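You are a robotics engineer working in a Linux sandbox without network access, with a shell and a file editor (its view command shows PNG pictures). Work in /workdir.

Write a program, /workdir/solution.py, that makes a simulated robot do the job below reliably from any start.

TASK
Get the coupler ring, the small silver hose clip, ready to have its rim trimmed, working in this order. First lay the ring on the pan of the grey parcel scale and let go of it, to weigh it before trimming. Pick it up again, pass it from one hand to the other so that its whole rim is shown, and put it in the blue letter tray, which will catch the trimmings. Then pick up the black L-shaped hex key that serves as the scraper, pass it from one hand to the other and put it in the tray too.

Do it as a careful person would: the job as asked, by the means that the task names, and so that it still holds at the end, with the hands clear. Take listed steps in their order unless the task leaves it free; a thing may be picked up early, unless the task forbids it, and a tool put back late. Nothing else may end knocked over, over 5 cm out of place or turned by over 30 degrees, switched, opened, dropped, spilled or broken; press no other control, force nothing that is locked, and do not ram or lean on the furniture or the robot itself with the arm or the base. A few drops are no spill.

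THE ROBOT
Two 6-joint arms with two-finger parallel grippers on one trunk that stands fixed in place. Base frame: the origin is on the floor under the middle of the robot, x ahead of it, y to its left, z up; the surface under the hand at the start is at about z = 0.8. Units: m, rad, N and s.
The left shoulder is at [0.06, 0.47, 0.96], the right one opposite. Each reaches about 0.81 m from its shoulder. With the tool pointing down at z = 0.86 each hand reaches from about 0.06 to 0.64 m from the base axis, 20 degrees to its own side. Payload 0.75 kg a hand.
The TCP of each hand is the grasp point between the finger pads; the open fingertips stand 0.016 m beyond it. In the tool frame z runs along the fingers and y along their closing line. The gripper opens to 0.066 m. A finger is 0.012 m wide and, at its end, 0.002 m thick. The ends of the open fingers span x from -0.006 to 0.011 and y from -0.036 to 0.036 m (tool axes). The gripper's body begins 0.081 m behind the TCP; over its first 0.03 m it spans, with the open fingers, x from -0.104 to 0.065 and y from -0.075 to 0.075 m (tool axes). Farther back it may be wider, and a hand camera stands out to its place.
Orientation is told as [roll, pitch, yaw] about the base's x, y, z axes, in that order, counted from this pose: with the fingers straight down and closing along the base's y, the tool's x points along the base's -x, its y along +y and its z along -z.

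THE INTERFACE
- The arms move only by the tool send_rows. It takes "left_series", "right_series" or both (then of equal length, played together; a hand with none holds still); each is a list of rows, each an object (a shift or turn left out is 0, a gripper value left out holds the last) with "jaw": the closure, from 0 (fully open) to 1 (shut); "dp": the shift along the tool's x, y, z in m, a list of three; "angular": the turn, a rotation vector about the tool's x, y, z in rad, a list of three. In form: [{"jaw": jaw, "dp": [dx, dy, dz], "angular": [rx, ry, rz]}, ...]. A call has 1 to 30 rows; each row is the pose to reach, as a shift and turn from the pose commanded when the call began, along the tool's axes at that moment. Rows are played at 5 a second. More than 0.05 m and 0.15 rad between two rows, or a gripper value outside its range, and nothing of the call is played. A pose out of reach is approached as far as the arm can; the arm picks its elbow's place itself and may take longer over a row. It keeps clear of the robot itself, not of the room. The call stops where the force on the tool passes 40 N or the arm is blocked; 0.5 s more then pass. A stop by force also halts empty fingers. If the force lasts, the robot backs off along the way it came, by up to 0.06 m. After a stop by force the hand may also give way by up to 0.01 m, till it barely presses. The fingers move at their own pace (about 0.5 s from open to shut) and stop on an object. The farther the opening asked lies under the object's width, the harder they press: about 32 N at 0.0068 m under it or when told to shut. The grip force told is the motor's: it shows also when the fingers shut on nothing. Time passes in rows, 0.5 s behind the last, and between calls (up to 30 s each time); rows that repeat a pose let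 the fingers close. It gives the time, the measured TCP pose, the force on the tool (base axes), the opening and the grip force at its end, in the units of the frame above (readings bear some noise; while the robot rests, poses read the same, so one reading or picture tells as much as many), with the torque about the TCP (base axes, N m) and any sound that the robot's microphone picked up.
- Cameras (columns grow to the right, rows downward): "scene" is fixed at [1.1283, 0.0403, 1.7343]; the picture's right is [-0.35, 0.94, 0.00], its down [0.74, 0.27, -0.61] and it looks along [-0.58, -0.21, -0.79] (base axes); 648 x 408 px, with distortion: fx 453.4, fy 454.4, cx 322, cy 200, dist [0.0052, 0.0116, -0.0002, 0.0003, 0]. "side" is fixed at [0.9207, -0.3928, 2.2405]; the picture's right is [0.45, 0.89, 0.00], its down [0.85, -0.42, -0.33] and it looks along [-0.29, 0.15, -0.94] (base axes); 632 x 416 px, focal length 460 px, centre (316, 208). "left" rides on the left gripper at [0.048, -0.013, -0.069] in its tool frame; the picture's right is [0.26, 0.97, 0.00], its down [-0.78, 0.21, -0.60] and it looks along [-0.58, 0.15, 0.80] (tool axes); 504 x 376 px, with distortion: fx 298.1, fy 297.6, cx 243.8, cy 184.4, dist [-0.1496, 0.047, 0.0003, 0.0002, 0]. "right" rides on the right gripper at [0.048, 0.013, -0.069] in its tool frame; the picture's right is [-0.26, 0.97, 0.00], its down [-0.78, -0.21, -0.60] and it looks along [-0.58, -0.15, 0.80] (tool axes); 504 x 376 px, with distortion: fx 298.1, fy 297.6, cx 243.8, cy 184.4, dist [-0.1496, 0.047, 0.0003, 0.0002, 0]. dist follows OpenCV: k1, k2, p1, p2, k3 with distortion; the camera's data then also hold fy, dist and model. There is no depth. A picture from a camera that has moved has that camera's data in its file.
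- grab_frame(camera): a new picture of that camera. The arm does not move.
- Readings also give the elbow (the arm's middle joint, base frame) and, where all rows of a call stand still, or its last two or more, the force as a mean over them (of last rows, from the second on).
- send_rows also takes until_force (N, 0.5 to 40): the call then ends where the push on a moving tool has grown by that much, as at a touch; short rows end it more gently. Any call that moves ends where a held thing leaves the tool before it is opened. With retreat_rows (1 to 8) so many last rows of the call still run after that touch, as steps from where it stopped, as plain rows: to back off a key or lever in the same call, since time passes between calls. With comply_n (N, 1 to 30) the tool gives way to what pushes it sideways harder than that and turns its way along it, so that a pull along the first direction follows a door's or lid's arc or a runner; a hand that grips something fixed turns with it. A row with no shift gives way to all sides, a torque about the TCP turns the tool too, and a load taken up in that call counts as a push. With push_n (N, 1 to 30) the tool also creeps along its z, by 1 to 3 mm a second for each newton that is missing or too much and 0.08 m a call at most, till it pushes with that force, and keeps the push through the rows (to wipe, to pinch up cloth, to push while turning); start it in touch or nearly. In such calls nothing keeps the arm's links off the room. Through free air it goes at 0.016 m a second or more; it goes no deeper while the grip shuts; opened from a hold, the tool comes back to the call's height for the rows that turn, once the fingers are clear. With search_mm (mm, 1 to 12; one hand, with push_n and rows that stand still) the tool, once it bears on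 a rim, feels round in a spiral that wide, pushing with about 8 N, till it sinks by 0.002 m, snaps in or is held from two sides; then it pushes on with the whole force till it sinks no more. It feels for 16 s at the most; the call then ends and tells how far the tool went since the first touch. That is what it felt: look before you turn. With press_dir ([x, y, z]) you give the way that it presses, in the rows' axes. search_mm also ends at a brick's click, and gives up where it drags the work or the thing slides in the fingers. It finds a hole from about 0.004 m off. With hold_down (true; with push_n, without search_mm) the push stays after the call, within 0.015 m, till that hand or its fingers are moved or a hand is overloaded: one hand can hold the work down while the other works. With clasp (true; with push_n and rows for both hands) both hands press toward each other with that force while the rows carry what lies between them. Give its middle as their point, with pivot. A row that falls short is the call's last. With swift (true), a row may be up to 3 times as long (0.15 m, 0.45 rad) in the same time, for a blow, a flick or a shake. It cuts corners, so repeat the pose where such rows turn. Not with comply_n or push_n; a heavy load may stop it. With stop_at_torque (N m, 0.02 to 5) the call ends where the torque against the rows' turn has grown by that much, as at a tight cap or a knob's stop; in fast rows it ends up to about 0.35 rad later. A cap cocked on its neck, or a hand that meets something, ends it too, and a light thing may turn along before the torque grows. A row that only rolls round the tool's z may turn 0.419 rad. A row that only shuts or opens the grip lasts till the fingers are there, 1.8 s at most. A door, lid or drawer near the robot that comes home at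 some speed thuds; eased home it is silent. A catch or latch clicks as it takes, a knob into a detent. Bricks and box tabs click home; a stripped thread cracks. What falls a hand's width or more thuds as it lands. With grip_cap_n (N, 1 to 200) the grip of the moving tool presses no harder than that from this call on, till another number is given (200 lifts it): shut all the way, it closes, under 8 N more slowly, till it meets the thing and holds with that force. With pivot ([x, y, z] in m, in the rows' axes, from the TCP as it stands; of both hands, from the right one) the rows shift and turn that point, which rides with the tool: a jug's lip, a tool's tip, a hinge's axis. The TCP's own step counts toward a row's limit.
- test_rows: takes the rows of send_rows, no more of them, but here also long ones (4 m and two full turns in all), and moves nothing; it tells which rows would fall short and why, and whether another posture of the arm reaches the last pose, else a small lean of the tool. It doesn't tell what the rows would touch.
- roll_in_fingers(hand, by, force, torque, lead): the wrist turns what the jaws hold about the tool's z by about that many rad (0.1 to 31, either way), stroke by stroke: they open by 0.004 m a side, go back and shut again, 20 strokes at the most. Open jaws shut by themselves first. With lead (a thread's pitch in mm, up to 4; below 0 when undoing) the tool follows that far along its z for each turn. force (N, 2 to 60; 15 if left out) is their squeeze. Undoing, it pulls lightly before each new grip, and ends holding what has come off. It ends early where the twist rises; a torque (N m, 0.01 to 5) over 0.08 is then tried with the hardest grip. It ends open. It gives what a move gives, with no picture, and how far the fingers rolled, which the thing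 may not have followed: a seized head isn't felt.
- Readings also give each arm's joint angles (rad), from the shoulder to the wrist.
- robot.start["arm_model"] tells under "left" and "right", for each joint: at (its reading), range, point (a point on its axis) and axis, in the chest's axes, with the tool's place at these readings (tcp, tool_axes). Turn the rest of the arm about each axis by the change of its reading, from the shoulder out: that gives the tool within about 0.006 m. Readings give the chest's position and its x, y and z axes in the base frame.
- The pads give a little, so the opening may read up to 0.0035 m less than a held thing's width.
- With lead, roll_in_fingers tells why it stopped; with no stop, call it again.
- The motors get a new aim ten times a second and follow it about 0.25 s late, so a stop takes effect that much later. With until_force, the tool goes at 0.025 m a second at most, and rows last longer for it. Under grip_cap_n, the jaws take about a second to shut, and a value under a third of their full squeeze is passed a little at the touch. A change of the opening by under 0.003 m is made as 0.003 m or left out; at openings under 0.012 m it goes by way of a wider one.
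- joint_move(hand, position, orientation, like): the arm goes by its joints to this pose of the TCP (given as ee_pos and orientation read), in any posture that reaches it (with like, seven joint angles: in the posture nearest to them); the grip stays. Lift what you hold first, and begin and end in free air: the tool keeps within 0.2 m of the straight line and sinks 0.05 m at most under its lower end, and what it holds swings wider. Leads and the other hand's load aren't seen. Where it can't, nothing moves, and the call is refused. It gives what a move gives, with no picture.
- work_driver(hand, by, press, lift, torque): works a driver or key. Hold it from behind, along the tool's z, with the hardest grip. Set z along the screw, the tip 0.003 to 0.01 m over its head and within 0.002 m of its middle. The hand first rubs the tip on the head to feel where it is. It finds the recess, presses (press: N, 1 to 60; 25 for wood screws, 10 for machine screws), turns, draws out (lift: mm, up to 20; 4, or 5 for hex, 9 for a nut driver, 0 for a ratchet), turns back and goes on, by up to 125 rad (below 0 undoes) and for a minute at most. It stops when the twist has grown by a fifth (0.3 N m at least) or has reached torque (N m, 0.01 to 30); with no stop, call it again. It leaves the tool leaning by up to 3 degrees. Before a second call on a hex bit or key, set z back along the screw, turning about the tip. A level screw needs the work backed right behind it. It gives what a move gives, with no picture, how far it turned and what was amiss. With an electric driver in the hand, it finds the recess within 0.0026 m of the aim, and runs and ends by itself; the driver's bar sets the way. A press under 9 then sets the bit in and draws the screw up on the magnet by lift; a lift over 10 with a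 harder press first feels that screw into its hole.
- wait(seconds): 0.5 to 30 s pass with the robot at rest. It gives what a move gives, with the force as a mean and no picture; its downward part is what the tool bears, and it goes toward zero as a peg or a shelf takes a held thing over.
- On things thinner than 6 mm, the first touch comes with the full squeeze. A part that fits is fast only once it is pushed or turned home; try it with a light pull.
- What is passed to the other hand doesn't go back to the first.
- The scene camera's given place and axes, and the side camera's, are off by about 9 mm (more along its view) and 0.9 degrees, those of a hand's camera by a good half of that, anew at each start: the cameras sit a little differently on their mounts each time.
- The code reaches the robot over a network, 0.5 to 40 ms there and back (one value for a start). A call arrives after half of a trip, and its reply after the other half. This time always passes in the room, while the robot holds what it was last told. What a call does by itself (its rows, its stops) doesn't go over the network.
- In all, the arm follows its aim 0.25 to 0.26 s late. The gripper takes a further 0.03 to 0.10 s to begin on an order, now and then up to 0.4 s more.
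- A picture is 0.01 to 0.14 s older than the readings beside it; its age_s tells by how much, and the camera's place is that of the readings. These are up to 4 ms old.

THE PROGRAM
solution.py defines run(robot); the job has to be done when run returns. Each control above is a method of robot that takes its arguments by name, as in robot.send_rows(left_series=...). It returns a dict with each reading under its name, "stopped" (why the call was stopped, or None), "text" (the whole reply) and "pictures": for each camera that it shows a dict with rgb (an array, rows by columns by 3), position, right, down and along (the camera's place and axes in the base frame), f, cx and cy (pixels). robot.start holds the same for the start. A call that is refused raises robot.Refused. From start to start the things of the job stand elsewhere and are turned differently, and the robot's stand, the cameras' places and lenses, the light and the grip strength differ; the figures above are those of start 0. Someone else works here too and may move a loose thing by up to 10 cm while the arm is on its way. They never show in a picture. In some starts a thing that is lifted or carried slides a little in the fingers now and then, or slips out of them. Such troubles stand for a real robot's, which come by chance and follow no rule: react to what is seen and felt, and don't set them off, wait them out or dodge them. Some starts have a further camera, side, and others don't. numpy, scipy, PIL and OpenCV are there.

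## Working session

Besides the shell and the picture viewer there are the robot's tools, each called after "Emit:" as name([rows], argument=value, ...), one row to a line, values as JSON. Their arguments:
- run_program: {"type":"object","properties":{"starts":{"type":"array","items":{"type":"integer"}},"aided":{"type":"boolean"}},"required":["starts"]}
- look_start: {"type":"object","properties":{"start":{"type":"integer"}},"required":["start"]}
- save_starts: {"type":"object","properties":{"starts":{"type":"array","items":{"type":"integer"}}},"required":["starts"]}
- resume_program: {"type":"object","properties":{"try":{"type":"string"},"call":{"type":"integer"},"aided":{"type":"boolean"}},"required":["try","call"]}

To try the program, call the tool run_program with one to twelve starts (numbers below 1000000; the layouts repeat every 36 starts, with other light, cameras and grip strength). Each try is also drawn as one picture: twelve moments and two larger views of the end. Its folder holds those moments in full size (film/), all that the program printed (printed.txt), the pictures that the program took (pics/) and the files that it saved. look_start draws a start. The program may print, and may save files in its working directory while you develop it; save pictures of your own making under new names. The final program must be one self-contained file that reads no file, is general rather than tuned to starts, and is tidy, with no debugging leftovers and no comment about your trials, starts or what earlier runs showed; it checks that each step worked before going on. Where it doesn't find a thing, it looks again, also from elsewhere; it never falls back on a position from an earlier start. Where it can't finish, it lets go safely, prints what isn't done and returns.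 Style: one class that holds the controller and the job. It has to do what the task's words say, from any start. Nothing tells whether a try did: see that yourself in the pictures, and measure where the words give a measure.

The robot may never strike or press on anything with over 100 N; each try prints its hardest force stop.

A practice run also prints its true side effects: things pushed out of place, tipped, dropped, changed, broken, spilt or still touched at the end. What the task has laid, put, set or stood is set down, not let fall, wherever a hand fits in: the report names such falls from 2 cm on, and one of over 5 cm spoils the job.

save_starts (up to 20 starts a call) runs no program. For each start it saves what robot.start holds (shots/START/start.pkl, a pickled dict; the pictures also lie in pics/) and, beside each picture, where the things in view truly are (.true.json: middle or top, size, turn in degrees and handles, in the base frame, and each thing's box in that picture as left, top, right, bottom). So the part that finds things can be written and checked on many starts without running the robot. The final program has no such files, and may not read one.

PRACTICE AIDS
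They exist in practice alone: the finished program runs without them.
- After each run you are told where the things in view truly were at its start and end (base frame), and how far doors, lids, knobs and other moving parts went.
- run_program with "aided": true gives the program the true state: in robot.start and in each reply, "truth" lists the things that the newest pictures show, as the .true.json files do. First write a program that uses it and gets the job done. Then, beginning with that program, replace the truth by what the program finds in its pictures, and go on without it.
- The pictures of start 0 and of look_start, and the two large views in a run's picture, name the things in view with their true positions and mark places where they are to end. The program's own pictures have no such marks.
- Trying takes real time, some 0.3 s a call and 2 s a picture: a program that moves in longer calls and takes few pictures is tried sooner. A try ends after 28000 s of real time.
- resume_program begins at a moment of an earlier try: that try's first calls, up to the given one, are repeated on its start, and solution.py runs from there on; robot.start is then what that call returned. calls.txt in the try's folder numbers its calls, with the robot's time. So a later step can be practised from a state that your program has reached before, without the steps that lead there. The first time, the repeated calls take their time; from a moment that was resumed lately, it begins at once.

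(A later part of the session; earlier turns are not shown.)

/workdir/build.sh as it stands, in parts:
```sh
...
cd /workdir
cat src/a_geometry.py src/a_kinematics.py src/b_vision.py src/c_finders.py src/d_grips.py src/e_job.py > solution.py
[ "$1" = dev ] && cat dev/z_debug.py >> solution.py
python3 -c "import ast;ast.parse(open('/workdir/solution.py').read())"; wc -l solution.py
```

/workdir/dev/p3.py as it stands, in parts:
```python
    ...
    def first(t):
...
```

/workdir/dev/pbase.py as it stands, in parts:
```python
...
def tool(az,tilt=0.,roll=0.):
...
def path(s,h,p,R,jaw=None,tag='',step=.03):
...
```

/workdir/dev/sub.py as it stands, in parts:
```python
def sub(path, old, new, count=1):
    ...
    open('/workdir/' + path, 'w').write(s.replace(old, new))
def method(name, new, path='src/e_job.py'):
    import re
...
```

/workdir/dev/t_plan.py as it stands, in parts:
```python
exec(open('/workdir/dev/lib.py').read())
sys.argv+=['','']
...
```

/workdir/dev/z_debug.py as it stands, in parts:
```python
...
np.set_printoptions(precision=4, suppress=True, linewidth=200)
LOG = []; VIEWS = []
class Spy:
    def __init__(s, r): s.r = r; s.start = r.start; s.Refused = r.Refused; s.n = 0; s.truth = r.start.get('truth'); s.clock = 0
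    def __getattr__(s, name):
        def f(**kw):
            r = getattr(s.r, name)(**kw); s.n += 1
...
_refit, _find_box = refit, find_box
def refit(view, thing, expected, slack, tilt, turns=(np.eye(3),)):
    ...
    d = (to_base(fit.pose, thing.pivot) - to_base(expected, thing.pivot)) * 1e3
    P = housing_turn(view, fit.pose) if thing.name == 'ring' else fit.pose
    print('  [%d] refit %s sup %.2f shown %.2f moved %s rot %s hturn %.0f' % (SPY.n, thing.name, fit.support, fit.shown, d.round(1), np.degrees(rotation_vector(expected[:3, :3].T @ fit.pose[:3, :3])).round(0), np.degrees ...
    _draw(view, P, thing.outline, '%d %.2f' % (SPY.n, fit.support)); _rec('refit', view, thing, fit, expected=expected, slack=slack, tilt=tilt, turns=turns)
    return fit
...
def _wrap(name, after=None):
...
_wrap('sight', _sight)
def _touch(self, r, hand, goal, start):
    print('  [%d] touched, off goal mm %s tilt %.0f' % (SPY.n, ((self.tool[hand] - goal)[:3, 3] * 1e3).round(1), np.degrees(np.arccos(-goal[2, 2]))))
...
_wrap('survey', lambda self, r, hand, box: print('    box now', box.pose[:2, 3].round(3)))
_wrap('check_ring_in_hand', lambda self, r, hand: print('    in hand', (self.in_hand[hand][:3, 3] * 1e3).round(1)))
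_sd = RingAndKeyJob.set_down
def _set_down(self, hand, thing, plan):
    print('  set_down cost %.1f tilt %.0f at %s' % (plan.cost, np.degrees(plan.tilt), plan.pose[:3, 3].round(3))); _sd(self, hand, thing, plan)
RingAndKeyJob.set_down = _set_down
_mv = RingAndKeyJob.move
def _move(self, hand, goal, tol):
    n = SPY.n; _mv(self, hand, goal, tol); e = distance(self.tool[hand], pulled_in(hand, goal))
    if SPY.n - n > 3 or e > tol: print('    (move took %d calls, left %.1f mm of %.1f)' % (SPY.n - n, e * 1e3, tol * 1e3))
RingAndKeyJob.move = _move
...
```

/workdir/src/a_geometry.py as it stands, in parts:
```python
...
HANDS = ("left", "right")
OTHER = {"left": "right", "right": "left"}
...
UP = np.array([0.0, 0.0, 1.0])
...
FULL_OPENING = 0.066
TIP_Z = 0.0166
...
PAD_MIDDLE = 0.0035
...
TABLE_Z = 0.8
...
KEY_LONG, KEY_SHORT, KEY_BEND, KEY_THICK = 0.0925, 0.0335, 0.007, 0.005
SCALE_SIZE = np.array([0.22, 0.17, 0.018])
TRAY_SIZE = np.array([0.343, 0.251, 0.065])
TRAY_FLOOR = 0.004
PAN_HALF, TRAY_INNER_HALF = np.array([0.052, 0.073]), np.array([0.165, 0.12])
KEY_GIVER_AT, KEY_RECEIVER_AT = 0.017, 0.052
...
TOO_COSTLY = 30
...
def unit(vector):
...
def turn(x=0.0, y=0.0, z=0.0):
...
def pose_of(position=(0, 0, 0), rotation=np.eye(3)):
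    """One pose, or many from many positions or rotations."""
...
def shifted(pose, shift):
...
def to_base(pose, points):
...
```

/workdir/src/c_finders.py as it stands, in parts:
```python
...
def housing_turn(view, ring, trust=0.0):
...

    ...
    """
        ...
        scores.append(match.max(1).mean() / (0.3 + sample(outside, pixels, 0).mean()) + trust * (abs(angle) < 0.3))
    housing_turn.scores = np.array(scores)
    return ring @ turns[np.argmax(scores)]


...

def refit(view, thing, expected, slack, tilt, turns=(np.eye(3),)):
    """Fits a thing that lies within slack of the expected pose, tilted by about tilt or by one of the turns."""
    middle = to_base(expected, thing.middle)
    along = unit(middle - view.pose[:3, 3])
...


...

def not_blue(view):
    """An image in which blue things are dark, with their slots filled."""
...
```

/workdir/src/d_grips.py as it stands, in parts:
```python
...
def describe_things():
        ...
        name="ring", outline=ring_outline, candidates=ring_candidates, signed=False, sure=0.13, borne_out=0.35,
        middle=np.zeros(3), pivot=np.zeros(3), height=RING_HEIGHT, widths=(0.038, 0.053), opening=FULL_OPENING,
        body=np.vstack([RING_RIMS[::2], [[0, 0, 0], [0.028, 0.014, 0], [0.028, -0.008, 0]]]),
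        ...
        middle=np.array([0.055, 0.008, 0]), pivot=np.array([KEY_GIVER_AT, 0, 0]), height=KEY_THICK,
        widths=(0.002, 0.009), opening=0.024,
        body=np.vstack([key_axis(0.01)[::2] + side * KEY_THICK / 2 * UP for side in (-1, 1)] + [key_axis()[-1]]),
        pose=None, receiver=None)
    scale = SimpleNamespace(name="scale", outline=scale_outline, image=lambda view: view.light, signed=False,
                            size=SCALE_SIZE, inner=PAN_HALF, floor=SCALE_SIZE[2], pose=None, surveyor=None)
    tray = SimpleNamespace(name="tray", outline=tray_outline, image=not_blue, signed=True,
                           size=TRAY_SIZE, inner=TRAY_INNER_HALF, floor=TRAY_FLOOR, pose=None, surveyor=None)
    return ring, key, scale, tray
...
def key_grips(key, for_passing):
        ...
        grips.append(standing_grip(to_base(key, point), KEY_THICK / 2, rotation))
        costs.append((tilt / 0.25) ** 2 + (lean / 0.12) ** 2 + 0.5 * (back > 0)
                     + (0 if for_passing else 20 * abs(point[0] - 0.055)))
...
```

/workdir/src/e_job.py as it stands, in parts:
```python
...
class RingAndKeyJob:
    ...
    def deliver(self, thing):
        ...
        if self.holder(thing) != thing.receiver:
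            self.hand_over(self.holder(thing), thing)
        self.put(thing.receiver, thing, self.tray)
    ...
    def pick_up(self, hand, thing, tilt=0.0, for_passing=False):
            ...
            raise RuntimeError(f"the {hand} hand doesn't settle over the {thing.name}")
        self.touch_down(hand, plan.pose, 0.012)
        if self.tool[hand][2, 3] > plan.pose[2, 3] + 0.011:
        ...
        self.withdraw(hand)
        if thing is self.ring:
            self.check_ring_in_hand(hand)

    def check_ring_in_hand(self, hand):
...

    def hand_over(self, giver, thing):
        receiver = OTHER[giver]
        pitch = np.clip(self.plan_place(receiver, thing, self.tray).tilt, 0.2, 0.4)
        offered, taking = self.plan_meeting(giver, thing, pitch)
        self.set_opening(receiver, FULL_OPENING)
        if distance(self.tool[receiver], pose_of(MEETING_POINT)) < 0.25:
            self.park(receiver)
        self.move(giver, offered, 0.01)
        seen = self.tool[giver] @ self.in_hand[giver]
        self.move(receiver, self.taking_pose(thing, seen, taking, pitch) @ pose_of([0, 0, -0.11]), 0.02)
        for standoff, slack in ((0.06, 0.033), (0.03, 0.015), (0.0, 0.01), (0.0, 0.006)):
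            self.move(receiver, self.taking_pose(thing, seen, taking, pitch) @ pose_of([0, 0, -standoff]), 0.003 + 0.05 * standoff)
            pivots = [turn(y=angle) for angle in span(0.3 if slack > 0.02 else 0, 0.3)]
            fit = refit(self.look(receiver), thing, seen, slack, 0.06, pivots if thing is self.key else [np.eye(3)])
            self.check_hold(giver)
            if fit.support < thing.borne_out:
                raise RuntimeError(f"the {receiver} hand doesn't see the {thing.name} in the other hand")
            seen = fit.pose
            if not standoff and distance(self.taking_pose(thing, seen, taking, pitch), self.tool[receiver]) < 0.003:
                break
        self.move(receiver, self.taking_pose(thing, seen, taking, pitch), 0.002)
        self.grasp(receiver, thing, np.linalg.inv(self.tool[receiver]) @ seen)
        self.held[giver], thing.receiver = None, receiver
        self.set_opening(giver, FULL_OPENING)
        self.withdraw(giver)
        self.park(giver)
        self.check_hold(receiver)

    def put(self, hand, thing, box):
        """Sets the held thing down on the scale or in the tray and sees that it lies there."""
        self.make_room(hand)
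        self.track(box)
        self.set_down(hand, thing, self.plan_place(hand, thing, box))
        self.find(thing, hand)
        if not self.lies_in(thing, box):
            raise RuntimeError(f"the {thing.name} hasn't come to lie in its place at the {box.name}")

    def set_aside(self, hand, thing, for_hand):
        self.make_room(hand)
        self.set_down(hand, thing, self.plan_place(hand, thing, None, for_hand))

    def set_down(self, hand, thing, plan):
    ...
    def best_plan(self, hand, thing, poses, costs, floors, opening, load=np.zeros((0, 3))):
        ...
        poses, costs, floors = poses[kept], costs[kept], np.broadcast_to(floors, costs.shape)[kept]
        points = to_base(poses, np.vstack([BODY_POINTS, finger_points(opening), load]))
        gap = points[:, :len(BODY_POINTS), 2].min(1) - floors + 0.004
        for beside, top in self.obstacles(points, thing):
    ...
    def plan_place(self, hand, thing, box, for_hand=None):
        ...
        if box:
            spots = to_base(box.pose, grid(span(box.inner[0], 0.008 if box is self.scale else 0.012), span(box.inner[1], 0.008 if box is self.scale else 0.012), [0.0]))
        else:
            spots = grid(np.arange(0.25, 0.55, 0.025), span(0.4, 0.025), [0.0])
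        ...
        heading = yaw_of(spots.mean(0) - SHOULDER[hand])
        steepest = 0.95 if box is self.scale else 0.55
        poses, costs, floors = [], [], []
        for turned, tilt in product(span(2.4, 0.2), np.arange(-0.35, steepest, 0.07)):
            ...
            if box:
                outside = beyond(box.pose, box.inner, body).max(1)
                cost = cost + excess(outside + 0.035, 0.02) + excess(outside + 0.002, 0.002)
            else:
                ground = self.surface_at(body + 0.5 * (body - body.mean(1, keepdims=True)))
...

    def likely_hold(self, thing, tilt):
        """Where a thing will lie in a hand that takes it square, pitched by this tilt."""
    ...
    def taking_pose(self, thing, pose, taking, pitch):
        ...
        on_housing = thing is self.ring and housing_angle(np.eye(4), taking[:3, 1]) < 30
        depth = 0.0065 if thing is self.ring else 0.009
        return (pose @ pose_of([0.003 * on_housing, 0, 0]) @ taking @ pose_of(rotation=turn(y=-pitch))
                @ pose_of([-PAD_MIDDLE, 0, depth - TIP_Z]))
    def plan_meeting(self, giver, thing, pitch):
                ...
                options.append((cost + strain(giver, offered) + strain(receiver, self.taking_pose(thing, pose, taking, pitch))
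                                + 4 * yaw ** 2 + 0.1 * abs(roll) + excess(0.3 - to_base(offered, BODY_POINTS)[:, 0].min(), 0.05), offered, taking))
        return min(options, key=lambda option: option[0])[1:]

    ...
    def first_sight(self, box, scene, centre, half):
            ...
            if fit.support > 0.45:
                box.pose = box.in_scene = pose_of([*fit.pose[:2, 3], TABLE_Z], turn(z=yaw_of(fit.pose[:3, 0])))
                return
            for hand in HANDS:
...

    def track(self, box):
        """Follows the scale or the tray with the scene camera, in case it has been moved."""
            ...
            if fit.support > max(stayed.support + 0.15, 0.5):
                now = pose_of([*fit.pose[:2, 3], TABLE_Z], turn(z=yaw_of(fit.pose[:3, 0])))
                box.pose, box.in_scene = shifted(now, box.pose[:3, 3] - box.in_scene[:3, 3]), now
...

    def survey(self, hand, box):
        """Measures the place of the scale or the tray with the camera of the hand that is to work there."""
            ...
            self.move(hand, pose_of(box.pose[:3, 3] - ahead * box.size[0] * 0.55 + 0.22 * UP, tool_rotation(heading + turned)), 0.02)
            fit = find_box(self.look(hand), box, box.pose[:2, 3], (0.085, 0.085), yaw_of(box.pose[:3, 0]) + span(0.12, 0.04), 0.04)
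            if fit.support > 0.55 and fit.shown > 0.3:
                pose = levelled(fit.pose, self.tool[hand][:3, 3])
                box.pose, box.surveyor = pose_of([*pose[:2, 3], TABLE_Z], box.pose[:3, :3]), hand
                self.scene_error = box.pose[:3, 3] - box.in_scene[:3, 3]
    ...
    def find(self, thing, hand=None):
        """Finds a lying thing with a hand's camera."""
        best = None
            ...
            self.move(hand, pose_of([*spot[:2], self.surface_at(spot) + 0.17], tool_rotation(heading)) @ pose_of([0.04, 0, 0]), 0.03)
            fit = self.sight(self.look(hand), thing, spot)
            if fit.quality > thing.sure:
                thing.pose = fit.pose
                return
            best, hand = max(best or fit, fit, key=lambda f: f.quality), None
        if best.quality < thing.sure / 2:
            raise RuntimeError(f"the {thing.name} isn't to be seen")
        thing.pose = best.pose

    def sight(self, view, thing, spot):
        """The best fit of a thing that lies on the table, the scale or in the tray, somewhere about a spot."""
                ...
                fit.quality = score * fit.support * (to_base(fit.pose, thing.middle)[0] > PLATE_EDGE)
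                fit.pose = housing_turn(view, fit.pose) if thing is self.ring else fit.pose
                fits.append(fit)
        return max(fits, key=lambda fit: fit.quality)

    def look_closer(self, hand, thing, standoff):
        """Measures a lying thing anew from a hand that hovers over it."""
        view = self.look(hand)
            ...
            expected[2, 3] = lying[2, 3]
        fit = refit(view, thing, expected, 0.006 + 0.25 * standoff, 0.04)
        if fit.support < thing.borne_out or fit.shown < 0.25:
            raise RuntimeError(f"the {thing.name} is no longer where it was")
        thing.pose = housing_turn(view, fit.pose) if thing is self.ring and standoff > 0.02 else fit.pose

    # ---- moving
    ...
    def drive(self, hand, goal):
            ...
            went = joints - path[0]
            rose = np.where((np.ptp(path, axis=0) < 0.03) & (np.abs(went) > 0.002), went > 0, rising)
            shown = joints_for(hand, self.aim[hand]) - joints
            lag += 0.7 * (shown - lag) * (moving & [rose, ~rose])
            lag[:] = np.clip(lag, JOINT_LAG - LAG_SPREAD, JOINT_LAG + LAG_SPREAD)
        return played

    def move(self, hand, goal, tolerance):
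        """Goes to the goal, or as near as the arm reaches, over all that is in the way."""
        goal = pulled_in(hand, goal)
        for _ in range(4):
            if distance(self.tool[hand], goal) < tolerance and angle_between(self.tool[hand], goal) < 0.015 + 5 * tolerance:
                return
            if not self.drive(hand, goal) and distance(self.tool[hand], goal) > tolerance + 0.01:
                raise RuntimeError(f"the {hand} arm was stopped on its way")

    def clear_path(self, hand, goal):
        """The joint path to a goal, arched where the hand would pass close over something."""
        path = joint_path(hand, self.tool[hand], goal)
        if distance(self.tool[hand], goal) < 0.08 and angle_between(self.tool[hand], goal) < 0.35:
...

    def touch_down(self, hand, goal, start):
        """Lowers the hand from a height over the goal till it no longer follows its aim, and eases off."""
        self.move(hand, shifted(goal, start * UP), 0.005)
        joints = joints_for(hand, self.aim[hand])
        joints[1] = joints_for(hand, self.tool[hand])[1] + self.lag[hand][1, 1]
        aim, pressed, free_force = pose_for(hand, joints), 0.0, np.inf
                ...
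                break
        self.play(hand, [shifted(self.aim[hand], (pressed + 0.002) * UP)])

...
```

View /workdir/v/a.png

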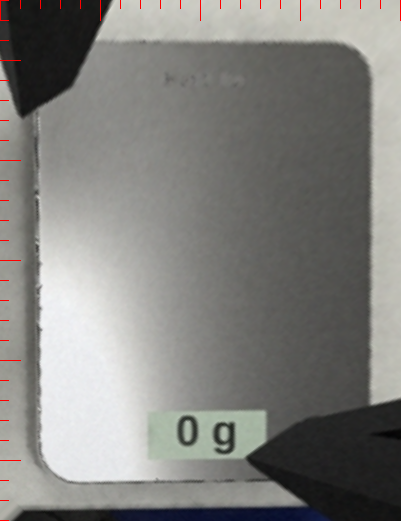

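```bash
cd /workdir && python3 - <<'E'
import sys; sys.path.insert(0,'/workdir/dev')
from sub import *
E='src/e_job.py'; C='src/c_finders.py'; D='src/d_grips.py'; A='src/a_geometry.py'
sub(C,"    housing_turn.scores = np.array(scores)\n","")
sub(A,'PAN_HALF, TRAY_INNER_HALF = np.array([0.052, 0.073]), np.array([0.165, 0.12])','PAN_MIDDLE, PAN_HALF = np.array([0.018, 0.0, 0.0]), np.array([0.07, 0.073])\nTRAY_INNER_HALF = np.array([0.165, 0.12])')
sub(D,'size=SCALE_SIZE, inner=PAN_HALF,','size=SCALE_SIZE, middle=pose_of(PAN_MIDDLE), inner=PAN_HALF,')
sub(D,'size=TRAY_SIZE, inner=TRAY_INNER_HALF,','size=TRAY_SIZE, middle=np.eye(4), inner=TRAY_INNER_HALF,')
sub(D,'body=np.vstack([key_axis(0.01)[::2] + side * KEY_THICK / 2 * UP for side in (-1, 1)] + [key_axis()[-1]]),','body=np.vstack([key_axis(0.008)[first::2] + (first - 0.5) * KEY_THICK * UP for first in (0, 1)]),')
sub(D,'widths=(0.002, 0.009), opening=0.024,','widths=(0.003, 0.009), opening=0.024, tilts=(0.06, 0.02, 0.1),')
sub(D,'widths=(0.038, 0.053), opening=FULL_OPENING,','widths=(0.036, 0.053), opening=FULL_OPENING,\n        tilts=(0.07, 0.07, 0.1),')
sub(D,'0.5 * (back > 0)','2.5 * (back > 0)')
method('refit','''
def refit(view, thing, guesses, slack, tilts):
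    """Fits a thing that lies within slack of one of the guessed poses, tilted about its axes by about tilts.

    The first guess is the likeliest, so another one has to fit clearly better.
    """
    along = unit(to_base(guesses[0], thing.middle) - view.pose[:3, 3])
    right = unit(np.cross(view.pose[:3, 1], along))
    shifts = grid(span(slack, 0.0015), span(slack, 0.0015), span(slack, 0.004)) @ [right, np.cross(along, right), along]
    fits = [fit_outline(view, thing.outline, best_shift(view, thing.outline, guess, shifts, thing.signed),
                        [slack / 2] * 3 + list(tilts), (6, 3, 2), thing.signed, expected=guess) for guess in guesses]
    return max(fits, key=lambda fit: fit.support * fit.shown ** 0.5 + 0.06 * (fit is fits[0]))
''',C)
method('not_blue','''
def display_behind(view, scale):
    """The scale's pose, turned so that x points away from the end with the display and the keys."""
    detail = np.abs(gradient_of(blurred(view.light, 0.7)))
    end = grid(np.arange(-0.1, -0.07, 0.002), span(0.065, 0.002), [SCALE_SIZE[2]])
    return max((scale, scale @ pose_of(rotation=turn(z=np.pi))),
               key=lambda pose: np.percentile(sample(detail, project(view, to_base(pose, end))), 75))


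def not_blue(view):
    """An image in which blue things are dark, with their slots filled."""
    red, green, blue = np.moveaxis(blurred(view.rgb, 0.6), 2, 0)
    share = np.clip((blue - (red + green) / 2) / (blue + 15), 0, 0.3)
    return 300 * (0.3 - cv2.morphologyEx(share, cv2.MORPH_CLOSE, np.ones((5, 5))))
''',C)
sub(E,'''                box.pose = box.in_scene = pose_of([*fit.pose[:2, 3], TABLE_Z], turn(z=yaw_of(fit.pose[:3, 0])))
''','''                box.pose = box.in_scene = self.standing(box, scene, fit.pose)
''')
sub(E,"now = pose_of([*fit.pose[:2, 3], TABLE_Z], turn(z=yaw_of(fit.pose[:3, 0])))","now = self.standing(box, scene, fit.pose)")
sub(E,'''    def track(self, box):''','''    def standing(self, box, view, pose):
        pose = display_behind(view, pose) if box is self.scale else pose
        return pose_of([*pose[:2, 3], TABLE_Z], turn(z=yaw_of(pose[:3, 0])))

    def track(self, box):''')
sub(E,'''            fit = find_box(self.look(hand), box, box.pose[:2, 3], (0.085, 0.085), yaw_of(box.pose[:3, 0]) + span(0.12, 0.04), 0.04)
            if fit.support > 0.55 and fit.shown > 0.3:
                pose = levelled(fit.pose, self.tool[hand][:3, 3])
''','''            pose = self.measure(self.look(hand), box)
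            if pose is not None:
                pose = levelled(pose, self.tool[hand][:3, 3])
''')
sub(E,'''    def survey(self, hand, box):''','''    def measure(self, view, box):
        """The pose of the scale or the tray in a hand camera's view, or None if it isn't clear."""
        fit = find_box(view, box, box.pose[:2, 3], (0.085, 0.085), yaw_of(box.pose[:3, 0]) + span(0.12, 0.04), 0.04)
        return fit.pose if fit.support > 0.55 and fit.shown > 0.3 else None

    def survey(self, hand, box):''')
sub(E,'''        if thing is self.ring:
            self.check_ring_in_hand(hand)
''','''        self.look_at_hold(hand)
''')
method('check_ring_in_hand','')
method('hand_over','''
    def hand_over(self, giver, thing):
        receiver = OTHER[giver]
        pitch = np.clip(self.plan_place(receiver, thing, self.tray).tilt, 0.2, 0.4)
        self.set_opening(receiver, FULL_OPENING)
        self.make_room(giver)
        for _ in range(3):
            offered, grip = self.plan_meeting(giver, thing, pitch)
            self.move(giver, offered, 0.015)
            if self.look_at_hold(giver) < 0.2:
                break
        seen = self.tool[giver] @ self.in_hand[giver]
        self.move(receiver, seen @ grip @ pose_of([0.02, 0, -0.13]), 0.03)
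        seen = self.watch(receiver, seen, grip @ pose_of([0.02, 0, -0.085]), 0.035)
        if thing is self.key:
            asides = [pose_of(rotation=turn(x=angle)) @ grip @ pose_of([0.02, 0, -0.075]) for angle in (-0.45, 0.45)]
            seen = self.watch(receiver, seen, min(asides, key=lambda aside: (seen @ aside)[0, 3]), 0.012, (0.04, 0.2, 0.015))
        seen = self.watch(receiver, seen, grip @ pose_of([0, 0, -0.04]), 0.015)
        for _ in range(3):
            seen = self.watch(receiver, seen, grip, 0.008)
            if distance(seen @ grip, self.tool[receiver]) < 0.003:
                break
        self.grasp(receiver, thing, np.linalg.inv(self.tool[receiver]) @ seen)
        self.held[giver], thing.receiver = None, receiver
        self.set_opening(giver, FULL_OPENING)
        self.withdraw(giver)
        self.park(giver)
''')
method('put','''
    def put(self, hand, thing, box):
        """Sets the held thing down on the scale or in the tray and sees that it lies there."""
        self.make_room(hand)
        self.track(box)
        self.set_down(hand, thing, box)
        meant = to_base(thing.pose, thing.middle)
        box_pose = self.measure(self.find(thing, hand), box)
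        if not self.lies_in(thing, box, box_pose):
            if box_pose is not None and np.linalg.norm(meant - to_base(thing.pose, thing.middle)) < 0.04:
                box.pose = shifted(box.pose, (box_pose[:3, 3] - box.pose[:3, 3] + meant - to_base(thing.pose, thing.middle)) * [1, 1, 0])
            raise RuntimeError(f"the {thing.name} hasn't come to lie in its place at the {box.name}")
''')
sub(E,'self.set_down(hand, thing, self.plan_place(hand, thing, None, for_hand))','self.set_down(hand, thing, None, for_hand)')
method('set_down','''
    def set_down(self, hand, thing, box, for_hand=None):
        for _ in range(3):
            plan = self.plan_place(hand, thing, box, for_hand)
            if plan.cost > 3 * TOO_COSTLY:
                raise RuntimeError(f"the {hand} hand can't reach a place for the {thing.name}")
            self.move(hand, shifted(plan.pose, 0.09 * UP), 0.02)
            if self.look_at_hold(hand) < 0.15:
                break
        self.touch_down(hand, plan.pose, 0.025, 0.005)
        if self.tool[hand][2, 3] > plan.pose[2, 3] + 0.019:
            raise RuntimeError(f"the {hand} hand met something on its way down")
        self.held[hand], thing.pose = None, self.lying(thing, self.tool[hand] @ self.in_hand[hand])
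        self.set_opening(hand, min(self.opening[hand] + 0.016, FULL_OPENING))
        self.withdraw(hand)
''')
sub(E,'self.touch_down(hand, plan.pose, 0.012)','self.touch_down(hand, plan.pose, 0.012, 0.002)')
sub(E,'def touch_down(self, hand, goal, start):','def touch_down(self, hand, goal, start, ease):')
sub(E,'(pressed + 0.002) * UP','(pressed + ease) * UP')
sub(E,'''        self.move(hand, shifted(goal, start * UP), 0.005)
''','''        self.drive(hand, pulled_in(hand, shifted(goal, start * UP)))
''')
sub(E,'[1] + self.lag[hand][1, 1]','[1] + min(self.lag[hand][1, 1], 0.01)')
method('lies_in','''
    def lies_in(self, thing, box, box_pose=None):
        inner = (box.pose if box_pose is None else box_pose) @ box.middle
        return beyond(inner, box.inner, to_base(thing.pose, thing.middle)) < -0.015
''')
sub(E,'''        points = to_base(poses, np.vstack([BODY_POINTS, finger_points(opening), load]))
''','''        points, laid = to_base(poses, np.vstack([BODY_POINTS, finger_points(opening)])), to_base(poses, load)
        laid[..., 2] = floors[:, None]
        points = np.concatenate([points, laid], axis=1)
''')
sub(E,'''            spots = to_base(box.pose, grid(span(box.inner[0], 0.008 if box is self.scale else 0.012), span(box.inner[1], 0.008 if box is self.scale else 0.012), [0.0]))
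''','''            step = 0.008 if box is self.scale else 0.012
            spots = to_base(box.pose @ box.middle, grid(span(box.inner[0], step), span(box.inner[1], step), [0.0]))
''')
sub(E,'''                outside = beyond(box.pose, box.inner, body).max(1)
                cost = cost + excess(outside + 0.035, 0.02) + excess(outside + 0.002, 0.002)
''','''                outside = beyond(box.pose @ box.middle, box.inner, body).max(1)
                cost = cost + excess(outside + 0.04, 0.018) + excess(outside + 0.002, 0.002)
                if reserved is not None:
                    cost = cost + np.minimum(excess(0.03 - reserved.query(body[..., :2])[0].min(1), 0.008), 15)
''')
sub(E,'''        steepest = 0.95 if box is self.scale else 0.55
''','''        steepest = 0.95 if box is self.scale else 0.65
        reserved = self.key_place() if box is self.tray and self.held[hand] is self.ring else None
''')
sub(E,'''    def likely_hold(self''','''    def key_place(self):
        """The part of the tray that the key and the fingers that bring it will take up."""
        plan = min((self.plan_place(hand, self.key, self.tray) for hand in HANDS), key=lambda plan: plan.cost)
        points = np.vstack([to_base(self.likely_hold(self.key, plan.tilt), self.key.body), finger_points(self.key.opening)[:8]])
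        return cKDTree(to_base(plan.pose, points)[:, :2])

    def likely_hold(self''')
sub(E,'else 0.009\n','else 0.01\n')
sub(E,'''to_base(offered, BODY_POINTS)[:, 0].min(), 0.05), offered, taking))''','''to_base(offered, BODY_POINTS)[:, 0].min(), 0.05),
                                offered, self.taking_pose(thing, np.eye(4), taking, pitch)))''')
sub(E,'''            fit = self.sight(self.look(hand), thing, spot)
            if fit.quality > thing.sure:
                thing.pose = fit.pose
                return
''','''            fit = self.sight(self.look(hand), thing, spot)
            if fit.quality > thing.sure:
                thing.pose = fit.pose
                return fit.view
''')
sub(E,'''        thing.pose = best.pose
''','''        thing.pose = best.pose
        return best.view
''')
sub(E,'''"""Finds a lying thing with a hand's camera."""''','''"""Finds a lying thing with a hand's camera, and gives the view that shows it."""''')
sub(E,'''                fit.pose = housing_turn(view, fit.pose) if thing is self.ring else fit.pose
                fits.append(fit)
        return max(fits, key=lambda fit: fit.quality)
''','''                fits.append(fit)
        fit = max(fits, key=lambda fit: fit.quality)
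        fit.view, fit.pose = view, housing_turn(view, fit.pose) if thing is self.ring else fit.pose
        return fit
''')
sub(E,'refit(view, thing, expected, 0.006 + 0.25 * standoff, 0.04)','refit(view, thing, [expected], 0.006 + 0.25 * standoff, (0.04, 0.04, 0.1))')
sub(E,'''housing_turn(view, fit.pose) if thing is self.ring and standoff > 0.02 else fit.pose
''','''housing_turn(view, fit.pose, 0.02) if thing is self.ring else fit.pose

    def swung(self, hand, pose, most):
        """Poses of a held thing that may have swung about the line between the pads, the given one first."""
        pads = np.linalg.inv(self.in_hand[hand]) @ pose_of([PAD_MIDDLE, 0, TIP_Z - 0.005])
        return [pose @ pads @ pose_of(rotation=turn(y=angle)) @ np.linalg.inv(pads) for angle in sorted(span(most, 0.2), key=abs)]

    def look_at_hold(self, hand):
        """Measures how a thing lies in the hand, and tells how far it has turned there."""
        thing, before, view = self.held[hand], self.in_hand[hand], self.look(hand)
        fit = refit(view, thing, self.swung(hand, self.tool[hand] @ before, 1.4), 0.009, (0.06, 0.06, 0.06))
        if fit.support > thing.borne_out + 0.15 and fit.shown > 0.25:
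            pose = housing_turn(view, fit.pose, 0.05) if thing is self.ring else fit.pose
            self.in_hand[hand] = np.linalg.inv(self.tool[hand]) @ pose
        return angle_between(before, self.in_hand[hand])

    def watch(self, receiver, seen, stance, slack, tilts=None):
        """Moves the receiver to a stance, given in the frame of the offered thing, and measures the thing from there."""
        giver = OTHER[receiver]
        thing = self.held[giver]
        self.move(receiver, seen @ stance, 0.3 * slack)
        view = self.look(receiver)
        fit = refit(view, thing, self.swung(giver, seen, 0.2 * (thing is self.ring or bool(tilts))), slack, tilts or thing.tilts)
        if fit.support < thing.borne_out:
            raise RuntimeError(f"the {receiver} hand doesn't see the {thing.name} in the other hand")
        return fit.pose
''')
sub(E,'''            rose = np.where((np.ptp(path, axis=0) < 0.03) & (np.abs(went) > 0.002), went > 0, rising)
            shown = joints_for(hand, self.aim[hand]) - joints
            lag += 0.7 * (shown - lag) * (moving & [rose, ~rose])
''','''            one_way = np.ptp(path, axis=0) < np.abs(path[-1] - path[0]) + 0.001
            rose = np.where(one_way & (np.abs(went) > 0.002), went > 0, rising)
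            telling = moving & (one_way | (np.abs(path[-1] - path[-12]) > 0.005))
            lag += 0.7 * (joints_for(hand, self.aim[hand]) - joints - lag) * (telling & [rose, ~rose])
''')
method('move','''
    def move(self, hand, goal, tolerance):
        """Goes to the goal, or as near as the arm reaches, over all that is in the way."""
        goal = pulled_in(hand, goal)
        for _ in range(4):
            if distance(self.tool[hand], goal) < tolerance and angle_between(self.tool[hand], goal) < 0.015 + 5 * tolerance:
                return
            if not self.drive(hand, goal) and distance(self.tool[hand], goal) > tolerance + 0.01:
                # In an arm that is nearly straight, the joints' friction alone reads as a great force.
                if np.linalg.norm(wrist_vector(hand, self.tool[hand])) < 0.57:
                    raise RuntimeError(f"the {hand} arm was stopped on its way")
''')
Z='dev/z_debug.py'
sub(Z,'LOG = []; VIEWS = []','''LOG = []; VIEWS = []
import builtins
def print(*a):
    builtins.print(*a, file=open('dbg.txt', 'a'))
    if str(a[0]).startswith(('Trouble', 'Not done')): builtins.print(SPY.n, *a)''')
sub(Z,'''def refit(view, thing, expected, slack, tilt, turns=(np.eye(3),)):
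    fit = _refit(view, thing, expected, slack, tilt, turns)
''','''def refit(view, thing, guesses, slack, tilts):
    import sys
    fit = _refit(view, thing, guesses, slack, tilts); expected = guesses[0]
''')
sub(Z,"P = housing_turn(view, fit.pose) if","P = housing_turn(view, fit.pose, .02) if")
sub(Z,"'  [%d] refit %s sup","'  [%d] %s %s sup"); sub(Z,"% (SPY.n, thing.name, fit.support, fit.shown, d.round(1)","% (SPY.n, sys._getframe(1).f_code.co_name, thing.name, fit.support, fit.shown, d.round(1)")
sub(Z,"expected=expected, slack=slack, tilt=tilt, turns=turns","expected=expected, guesses=guesses, slack=slack, tilts=tilts")
sub(Z,"def _touch(self, r, hand, goal, start):","def _touch(self, r, hand, goal, *a):")
sub(Z,"_wrap('check_ring_in_hand', lambda self, r, hand: print('    in hand', (self.in_hand[hand][:3, 3] * 1e3).round(1)))\n","")
sub(Z,'''_sd = RingAndKeyJob.set_down
def _set_down(self, hand, thing, plan):
    print('  set_down cost %.1f tilt %.0f at %s' % (plan.cost, np.degrees(plan.tilt), plan.pose[:3, 3].round(3))); _sd(self, hand, thing, plan)
RingAndKeyJob.set_down = _set_down
''','''def _pp(self, plan, hand, thing, *a):
    if self.held[hand] is thing: print('  place cost %.1f tilt %.0f at %s' % (plan.cost, np.degrees(plan.tilt), plan.pose[:3, 3].round(3)))
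_wrap('plan_place', _pp)
''')
sub(Z,"if SPY.n - n > 3 or e > tol:","if e > tol:")
E
./build.sh dev; sed -n 1,25p dev/t_plan.py
```

```text
1359 solution.py
exec(open('/workdir/dev/lib.py').read())
sys.argv+=['','']
exec('def tpose'+open('/workdir/dev/t_find.py').read().split("def tpose")[1].split("ims=[]")[0])
def job(i):
    s=start(i);J=RingAndKeyJob(SimpleNamespace(start=s));T=truths(i)
    for n in('ring','key','scale','tray'): getattr(J,n).pose=tpose(n,T)
    J.key.pose[2,3]=.8025
    return J
if __name__=='__main__':
  for i in range(36):
    J=job(i);t=time.time()
    f=lambda p:'%.0f/%.0f'%(min(p.cost,999),np.degrees(np.arccos(-p.pose[2,2])))
    P={n:[fn(h) for h in HANDS] for n,fn in dict(ring=lambda h:J.plan_grip(h,J.ring),pan=lambda h:J.plan_place(h,J.ring,J.scale),key=lambda h:J.plan_grip(h,J.key,True),trayR=lambda h:J.plan_place(h,J.ring,J.tray)).items()}
    r=HANDS[np.argmin([p.cost for p in P['trayR']])];g=OTHER[r]
    out='%d R=%s '%(i,r[0])+' '.join('%s %s'%(n,'|'.join(f(p) for p in ps)) for n,ps in P.items())
    pan=P['pan'][HANDS.index(g)]
    if pan.cost<100:
        J2=job(i);J2.ring.pose=J.lying(J.ring,pan.pose@J.likely_hold(J.ring,pan.tilt));out+=' repick '+f(J2.plan_grip(g,J2.ring))
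    p=P['trayR'][HANDS.index(r)];J.ring.pose=J.lying(J.ring,p.pose@J.likely_hold(J.ring,p.tilt))
    J.held[r]=J.key;J.in_hand[r]=J.likely_hold(J.key,np.clip(p.tilt,.2,.4));out+=' trayK '+f(J.plan_place(r,J.key,J.tray))
    print(out,'%.1fs'%(time.time()-t))Traceback (most recent call last):
  File "<stdin>", line 66, in <module>
  File "/workdir/dev/sub.py", line 11, in method
    assert m, name
           ^
AssertionError: check_ring_in_hand
```

Emit:
run_program(starts=[0,9,6,17], aided=true)

```text
start 0: the program crashed; ended at 47 s after 14 calls; force stops 0; side effects: none; picture: runs/008_start0/film.png
truly, at the start (base frame, m): hose clip middle [0.337, 0.019, 0.806], turned -90.0 degrees; parcel scale pan top [0.353, -0.27, 0.818], turned -90.0 degrees; rack letter tray top [0.751, -0.181, 0.804], turned 48.0 degrees; hex key middle [0.303, -0.105, 0.802], turned -147.0 degrees; parcel scale tare button middle [0.249, -0.325, 0.819], slid to -0.0 (shut 0.0, open 0.002); parcel scale middle [0.335, -0.27, 0.809], turned -90.0 degrees
truly, at the end (base frame, m): hose clip middle [0.337, 0.019, 0.806], turned -90.0 degrees; parcel scale pan top [0.353, -0.27, 0.818], turned -90.0 degrees; rack letter tray top [0.751, -0.181, 0.804], turned 48.0 degrees; hex key middle [0.303, -0.105, 0.802], turned -147.0 degrees; parcel scale tare button middle [0.249, -0.325, 0.819], slid to -0.0 (shut 0.0, open 0.002); parcel scale middle [0.335, -0.27, 0.809], turned -90.0 degrees; letter tray middle [0.751, -0.181, 0.832], turned 48.0 degrees
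truly, parts that move: parcel scale tare button slides from 0 (shut) to 2 (open) mm: -0 at the start, -0 to -0 on the way, -0 at the end
  [4] box scale sup 0.81 shown 1.00 at [ 0.329 -0.268  0.801] tilt 0.4
  [4] box scale sup 0.84 shown 1.00 at [ 0.319 -0.266  0.799] tilt 0.4
  [4] box tray sup 0.84 shown 1.00 at [ 0.742 -0.175  0.796] tilt 0.1
  [4] box tray sup 0.83 shown 1.00 at [ 0.742 -0.174  0.796] tilt 0.2
[4] t2 survey right tray
  [7] box tray sup 0.79 shown 0.71 at [ 0.75  -0.16   0.796] tilt 1.9
    box now [ 0.748 -0.167]
[7] t15 survey left scale
  [10] box scale sup 0.81 shown 1.00 at [ 0.32  -0.269  0.793] tilt 2.2
    box now [ 0.329 -0.268]
Done: getting ready
[10] t23 find ring
  [12] sight ring q 0.30 sup 0.69 shown 1.00 at [0.334 0.022 0.806] off [-8. -3.  0.]
[12] t32 survey left scale
    box now [ 0.329 -0.268]
[12] t32 pick_up left ring
calls 14 cpu 24 lag {'left': [[3.0, 35.0, 11.0, 3.0, 4.0, 4.0], [-3.0, 5.0, 1.0, -6.0, -4.0, -4.0]], 'right': [[4.0, 23.0, 12.0, 7.0, 5.0, 4.0], [-6.0, 0.0, -5.0, -6.0, -7.0, -3.0]]}
Traceback (most recent call last):
  File "solution.py", line 1356, in run
    try: JOB.run()
         ~~~~~~~^^
  File "solution.py", line 701, in run
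    while steps and self.attempt(*steps[0]):
                    ~~~~~~~~~~~~^^^^^^^^^^^
  File "solution.py", line 712, in attempt
    step()
    ~~~~^^
  File "solution.py", line 740, in weigh_ring
    self.fetch(hand, ring, tilt=min(self.plan_place(hand, ring, self.scale).tilt, 0.6))
    ~~~~~~~~~~^^^^^^^^^^^^^^^^^^^^^^^^^^^^^^^^^^^^^^^^^^^^^^^^^^^^^^^^^^^^^^^^^^^^^^^^^
  File "solution.py", line 793, in fetch
    self.pick_up(hand, thing, tilt, for_passing)
    ~~~~~~~~~~~~^^^^^^^^^^^^^^^^^^^^^^^^^^^^^^^^
  File "solution.py", line 1329, in g
    r = f(self, *a, **k)
  File "solution.py", line 808, in pick_up
    self.look_closer(hand, thing, standoff)
    ~~~~~~~~~~~~~~~~^^^^^^^^^^^^^^^^^^^^^^^
  File "solution.py", line 1154, in look_closer
    fit = refit(view, thing, expected, 0.006 + 0.25 * standoff, 0.04)
  File "solution.py", line 1314, in refit
    fit = _refit(view, thing, expected, slack, tilt, turns)
TypeError: refit() takes 5 positional arguments but 6 were given

start 9: the program crashed; ended at 50 s after 15 calls; force stops 0; side effects: none; picture: runs/008_start9/film.png
truly, at the start (base frame, m): hose clip middle [0.39, 0.119, 0.806], turned -152.0 degrees; parcel scale pan top [0.358, -0.17, 0.818], turned -90.0 degrees; rack letter tray top [0.682, -0.113, 0.804], turned -5.0 degrees; hex key middle [0.29, 0.129, 0.802], turned -153.0 degrees; parcel scale middle [0.34, -0.17, 0.809], turned -90.0 degrees; parcel scale tare button middle [0.254, -0.225, 0.819], slid to -0.0 (shut 0.0, open 0.002)
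truly, at the end (base frame, m): hose clip middle [0.39, 0.119, 0.806], turned -152.0 degrees; parcel scale pan top [0.358, -0.17, 0.818], turned -90.0 degrees; rack letter tray top [0.682, -0.113, 0.804], turned -5.0 degrees; hex key middle [0.29, 0.129, 0.802], turned -153.0 degrees; parcel scale middle [0.34, -0.17, 0.809], turned -90.0 degrees; parcel scale tare button middle [0.254, -0.225, 0.819], slid to -0.0 (shut 0.0, open 0.002); letter tray middle [0.682, -0.113, 0.832], turned -5.0 degrees
truly, parts that move: parcel scale tare button slides from 0 (shut) to 2 (open) mm: -0 at the start, -0 to -0 on the way, -0 at the end
  [4] box scale sup 0.81 shown 1.00 at [ 0.314 -0.157  0.802] tilt 0.5
  [4] box scale sup 0.81 shown 1.00 at [ 0.314 -0.157  0.802] tilt 0.5
  [4] box tray sup 0.91 shown 1.00 at [ 0.668 -0.115  0.803] tilt 0.3
  [4] box tray sup 0.91 shown 1.00 at [ 0.668 -0.115  0.803] tilt 0.3
[4] t2 survey right tray
  [7] box tray sup 0.81 shown 0.71 at [ 0.674 -0.091  0.797] tilt 3.9
    box now [ 0.676 -0.106]
[7] t14 survey left scale
  [10] box scale sup 0.84 shown 0.74 at [ 0.333 -0.178  0.802] tilt 1.4
    box now [ 0.334 -0.173]
Done: getting ready
[10] t22 find ring
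  [12] sight ring q 0.23 sup 0.68 shown 1.00 at [0.39  0.111 0.811] off [-11.   6.   5.]
[12] t34 survey left scale
    box now [ 0.334 -0.173]
[12] t34 pick_up left ring
calls 15 cpu 26 lag {'left': [[0.0, 37.0, 12.0, 7.0, 5.0, 0.0], [-3.0, 0.0, 1.0, -6.0, -1.0, -4.0]], 'right': [[4.0, 19.0, 14.0, 7.0, 5.0, 4.0], [-2.0, 6.0, 0.0, -6.0, -5.0, -2.0]]}
Traceback (most recent call last):
  File "solution.py", line 1356, in run
    try: JOB.run()
         ~~~~~~~^^
  File "solution.py", line 701, in run
    while steps and self.attempt(*steps[0]):
                    ~~~~~~~~~~~~^^^^^^^^^^^
  File "solution.py", line 712, in attempt
    step()
    ~~~~^^
  File "solution.py", line 740, in weigh_ring
    self.fetch(hand, ring, tilt=min(self.plan_place(hand, ring, self.scale).tilt, 0.6))
    ~~~~~~~~~~^^^^^^^^^^^^^^^^^^^^^^^^^^^^^^^^^^^^^^^^^^^^^^^^^^^^^^^^^^^^^^^^^^^^^^^^^
  File "solution.py", line 793, in fetch
    self.pick_up(hand, thing, tilt, for_passing)
    ~~~~~~~~~~~~^^^^^^^^^^^^^^^^^^^^^^^^^^^^^^^^
  File "solution.py", line 1329, in g
    r = f(self, *a, **k)
  File "solution.py", line 808, in pick_up
    self.look_closer(hand, thing, standoff)
    ~~~~~~~~~~~~~~~~^^^^^^^^^^^^^^^^^^^^^^^
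  File "solution.py", line 1154, in look_closer
    fit = refit(view, thing, expected, 0.006 + 0.25 * standoff, 0.04)
  File "solution.py", line 1314, in refit
    fit = _refit(view, thing, expected, slack, tilt, turns)
TypeError: refit() takes 5 positional arguments but 6 were given

start 6: the program crashed; ended at 50 s after 17 calls; force stops 0; side effects: none; picture: runs/008_start6/film.png
truly, at the start (base frame, m): hose clip middle [0.343, 0.272, 0.806], turned 44.0 degrees; parcel scale pan top [0.343, 0.003, 0.818], turned -90.0 degrees; rack letter tray top [0.723, 0.151, 0.804], turned -47.0 degrees; hex key middle [0.37, 0.161, 0.802], turned 78.0 degrees; parcel scale tare button middle [0.239, -0.052, 0.819], slid to -0.0 (shut 0.0, open 0.002); parcel scale middle [0.325, 0.003, 0.809], turned -90.0 degrees
truly, at the end (base frame, m): hose clip middle [0.343, 0.272, 0.806], turned 44.0 degrees; parcel scale pan top [0.343, 0.003, 0.818], turned -90.0 degrees; rack letter tray top [0.723, 0.151, 0.804], turned -47.0 degrees; hex key middle [0.37, 0.161, 0.802], turned 78.0 degrees; parcel scale middle [0.325, 0.003, 0.809], turned -90.0 degrees; parcel scale tare button middle [0.239, -0.052, 0.819], slid to -0.0 (shut 0.0, open 0.002); letter tray middle [0.723, 0.151, 0.832], turned -47.0 degrees
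truly, parts that move: parcel scale tare button slides from 0 (shut) to 2 (open) mm: -0 at the start, -0 to -0 on the way, -0 at the end; main switch turns from 0 (shut) to 90 (open) degrees: 90 at the start, 90 to 90 on the way, 90 at the end; direction switch turns from 0 (shut) to 90 (open) degrees: 0 at the start, 0 to 0 on the way, 0 at the end; station start button slides from 0 (shut) to 4 (open) mm: -0 at the start, -0 to -0 on the way, -0 at the end
  [4] box scale sup 0.86 shown 1.00 at [0.345 0.004 0.798] tilt 0.5
  [4] box scale sup 0.86 shown 1.00 at [0.345 0.004 0.798] tilt 0.5
  [4] box tray sup 0.94 shown 1.00 at [0.736 0.161 0.798] tilt 0.4
  [4] box tray sup 0.94 shown 1.00 at [0.736 0.161 0.798] tilt 0.4
[4] t2 survey left tray
  [7] box tray sup 0.90 shown 0.69 at [0.725 0.155 0.797] tilt 3.8
    box now [0.722 0.141]
[7] t15 survey right scale
  [10] box scale sup 0.73 shown 0.88 at [ 0.335 -0.016  0.793] tilt 0.6
    box now [ 0.336 -0.014]
Done: getting ready
[10] t22 find ring
  [13] sight ring q 0.20 sup 0.62 shown 1.00 at [0.344 0.285 0.807] off [-2. 24.  1.]
[13] t34 survey left scale
  [15] box scale sup 0.77 shown 0.86 at [0.334 0.012 0.798] tilt 1.0
    box now [0.331 0.01 ]
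[15] t45 pick_up left ring
calls 17 cpu 25 lag {'left': [[3.0, 31.0, 14.0, 7.0, 4.0, 6.0], [-3.0, 3.0, -5.0, -6.0, -7.0, -2.0]], 'right': [[4.0, 18.0, 17.0, 7.0, 3.0, 2.0], [-3.0, 0.0, -1.0, -6.0, 0.0, -1.0]]}
Traceback (most recent call last):
  File "solution.py", line 1356, in run
    try: JOB.run()
         ~~~~~~~^^
  File "solution.py", line 701, in run
    while steps and self.attempt(*steps[0]):
                    ~~~~~~~~~~~~^^^^^^^^^^^
  File "solution.py", line 712, in attempt
    step()
    ~~~~^^
  File "solution.py", line 740, in weigh_ring
    self.fetch(hand, ring, tilt=min(self.plan_place(hand, ring, self.scale).tilt, 0.6))
    ~~~~~~~~~~^^^^^^^^^^^^^^^^^^^^^^^^^^^^^^^^^^^^^^^^^^^^^^^^^^^^^^^^^^^^^^^^^^^^^^^^^
  File "solution.py", line 793, in fetch
    self.pick_up(hand, thing, tilt, for_passing)
    ~~~~~~~~~~~~^^^^^^^^^^^^^^^^^^^^^^^^^^^^^^^^
  File "solution.py", line 1329, in g
    r = f(self, *a, **k)
  File "solution.py", line 808, in pick_up
    self.look_closer(hand, thing, standoff)
    ~~~~~~~~~~~~~~~~^^^^^^^^^^^^^^^^^^^^^^^
  File "solution.py", line 1154, in look_closer
    fit = refit(view, thing, expected, 0.006 + 0.25 * standoff, 0.04)
  File "solution.py", line 1314, in refit
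    fit = _refit(view, thing, expected, slack, tilt, turns)
TypeError: refit() takes 5 positional arguments but 6 were given

start 17: the program crashed; ended at 46 s after 14 calls; force stops 0; side effects: none; picture: runs/008_start17/film.png
truly, at the start (base frame, m): hose clip middle [0.284, 0.218, 0.806], turned -2.0 degrees; parcel scale pan top [0.353, -0.17, 0.818], turned -90.0 degrees; rack letter tray top [0.683, -0.107, 0.804], turned -151.0 degrees; hex key middle [0.412, 0.021, 0.802], turned 38.0 degrees; parcel scale middle [0.335, -0.17, 0.809], turned -90.0 degrees; parcel scale tare button middle [0.249, -0.225, 0.819], slid to -0.0 (shut 0.0, open 0.002); letter tray middle [0.683, -0.107, 0.832], turned -151.0 degrees
truly, at the end (base frame, m): hose clip middle [0.284, 0.218, 0.806], turned -2.0 degrees; parcel scale pan top [0.353, -0.17, 0.818], turned -90.0 degrees; rack letter tray top [0.683, -0.107, 0.804], turned -151.0 degrees; hex key middle [0.412, 0.021, 0.802], turned 38.0 degrees; parcel scale tare button middle [0.249, -0.225, 0.819], slid to -0.0 (shut 0.0, open 0.002); parcel scale middle [0.335, -0.17, 0.809], turned -90.0 degrees
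truly, parts that move: parcel scale tare button slides from 0 (shut) to 2 (open) mm: -0 at the start, -0 to -0 on the way, -0 at the end
  [4] box scale sup 0.73 shown 1.00 at [ 0.35  -0.156  0.799] tilt 0.3
  [4] box scale sup 0.74 shown 1.00 at [ 0.35  -0.156  0.799] tilt 0.3
  [4] box tray sup 0.93 shown 1.00 at [ 0.693 -0.107  0.796] tilt 0.6
  [4] box tray sup 0.93 shown 1.00 at [ 0.693 -0.107  0.796] tilt 0.6
[4] t2 survey right tray
  [7] box tray sup 0.88 shown 0.64 at [ 0.681 -0.112  0.789] tilt 1.9
    box now [ 0.682 -0.105]
[7] t14 survey left scale
  [10] box scale sup 0.85 shown 0.75 at [ 0.361 -0.155  0.792] tilt 4.3
    box now [ 0.35  -0.167]
Done: getting ready
[10] t22 find ring
  [12] sight ring q 0.23 sup 0.64 shown 1.00 at [0.299 0.244 0.8  ] off [ 2. 22. -6.]
[12] t32 survey left scale
    box now [ 0.35  -0.167]
[12] t32 pick_up left ring
calls 14 cpu 24 lag {'left': [[4.0, 30.0, 12.0, 2.0, 5.0, 6.0], [-3.0, -1.0, -1.0, -6.0, -3.0, -4.0]], 'right': [[4.0, 20.0, 12.0, 3.0, 5.0, 4.0], [-8.0, 0.0, 1.0, -6.0, -2.0, -6.0]]}
Traceback (most recent call last):
  File "solution.py", line 1356, in run
    try: JOB.run()
         ~~~~~~~^^
  File "solution.py", line 701, in run
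    while steps and self.attempt(*steps[0]):
                    ~~~~~~~~~~~~^^^^^^^^^^^
  File "solution.py", line 712, in attempt
    step()
    ~~~~^^
  File "solution.py", line 740, in weigh_ring
    self.fetch(hand, ring, tilt=min(self.plan_place(hand, ring, self.scale).tilt, 0.6))
    ~~~~~~~~~~^^^^^^^^^^^^^^^^^^^^^^^^^^^^^^^^^^^^^^^^^^^^^^^^^^^^^^^^^^^^^^^^^^^^^^^^^
  File "solution.py", line 793, in fetch
    self.pick_up(hand, thing, tilt, for_passing)
    ~~~~~~~~~~~~^^^^^^^^^^^^^^^^^^^^^^^^^^^^^^^^
  File "solution.py", line 1329, in g
    r = f(self, *a, **k)
  File "solution.py", line 808, in pick_up
    self.look_closer(hand, thing, standoff)
    ~~~~~~~~~~~~~~~~^^^^^^^^^^^^^^^^^^^^^^^
  File "solution.py", line 1154, in look_closer
    fit = refit(view, thing, expected, 0.006 + 0.25 * standoff, 0.04)
  File "solution.py", line 1314, in refit
    fit = _refit(view, thing, expected, slack, tilt, turns)
TypeError: refit() takes 5 positional arguments but 6 were given
```

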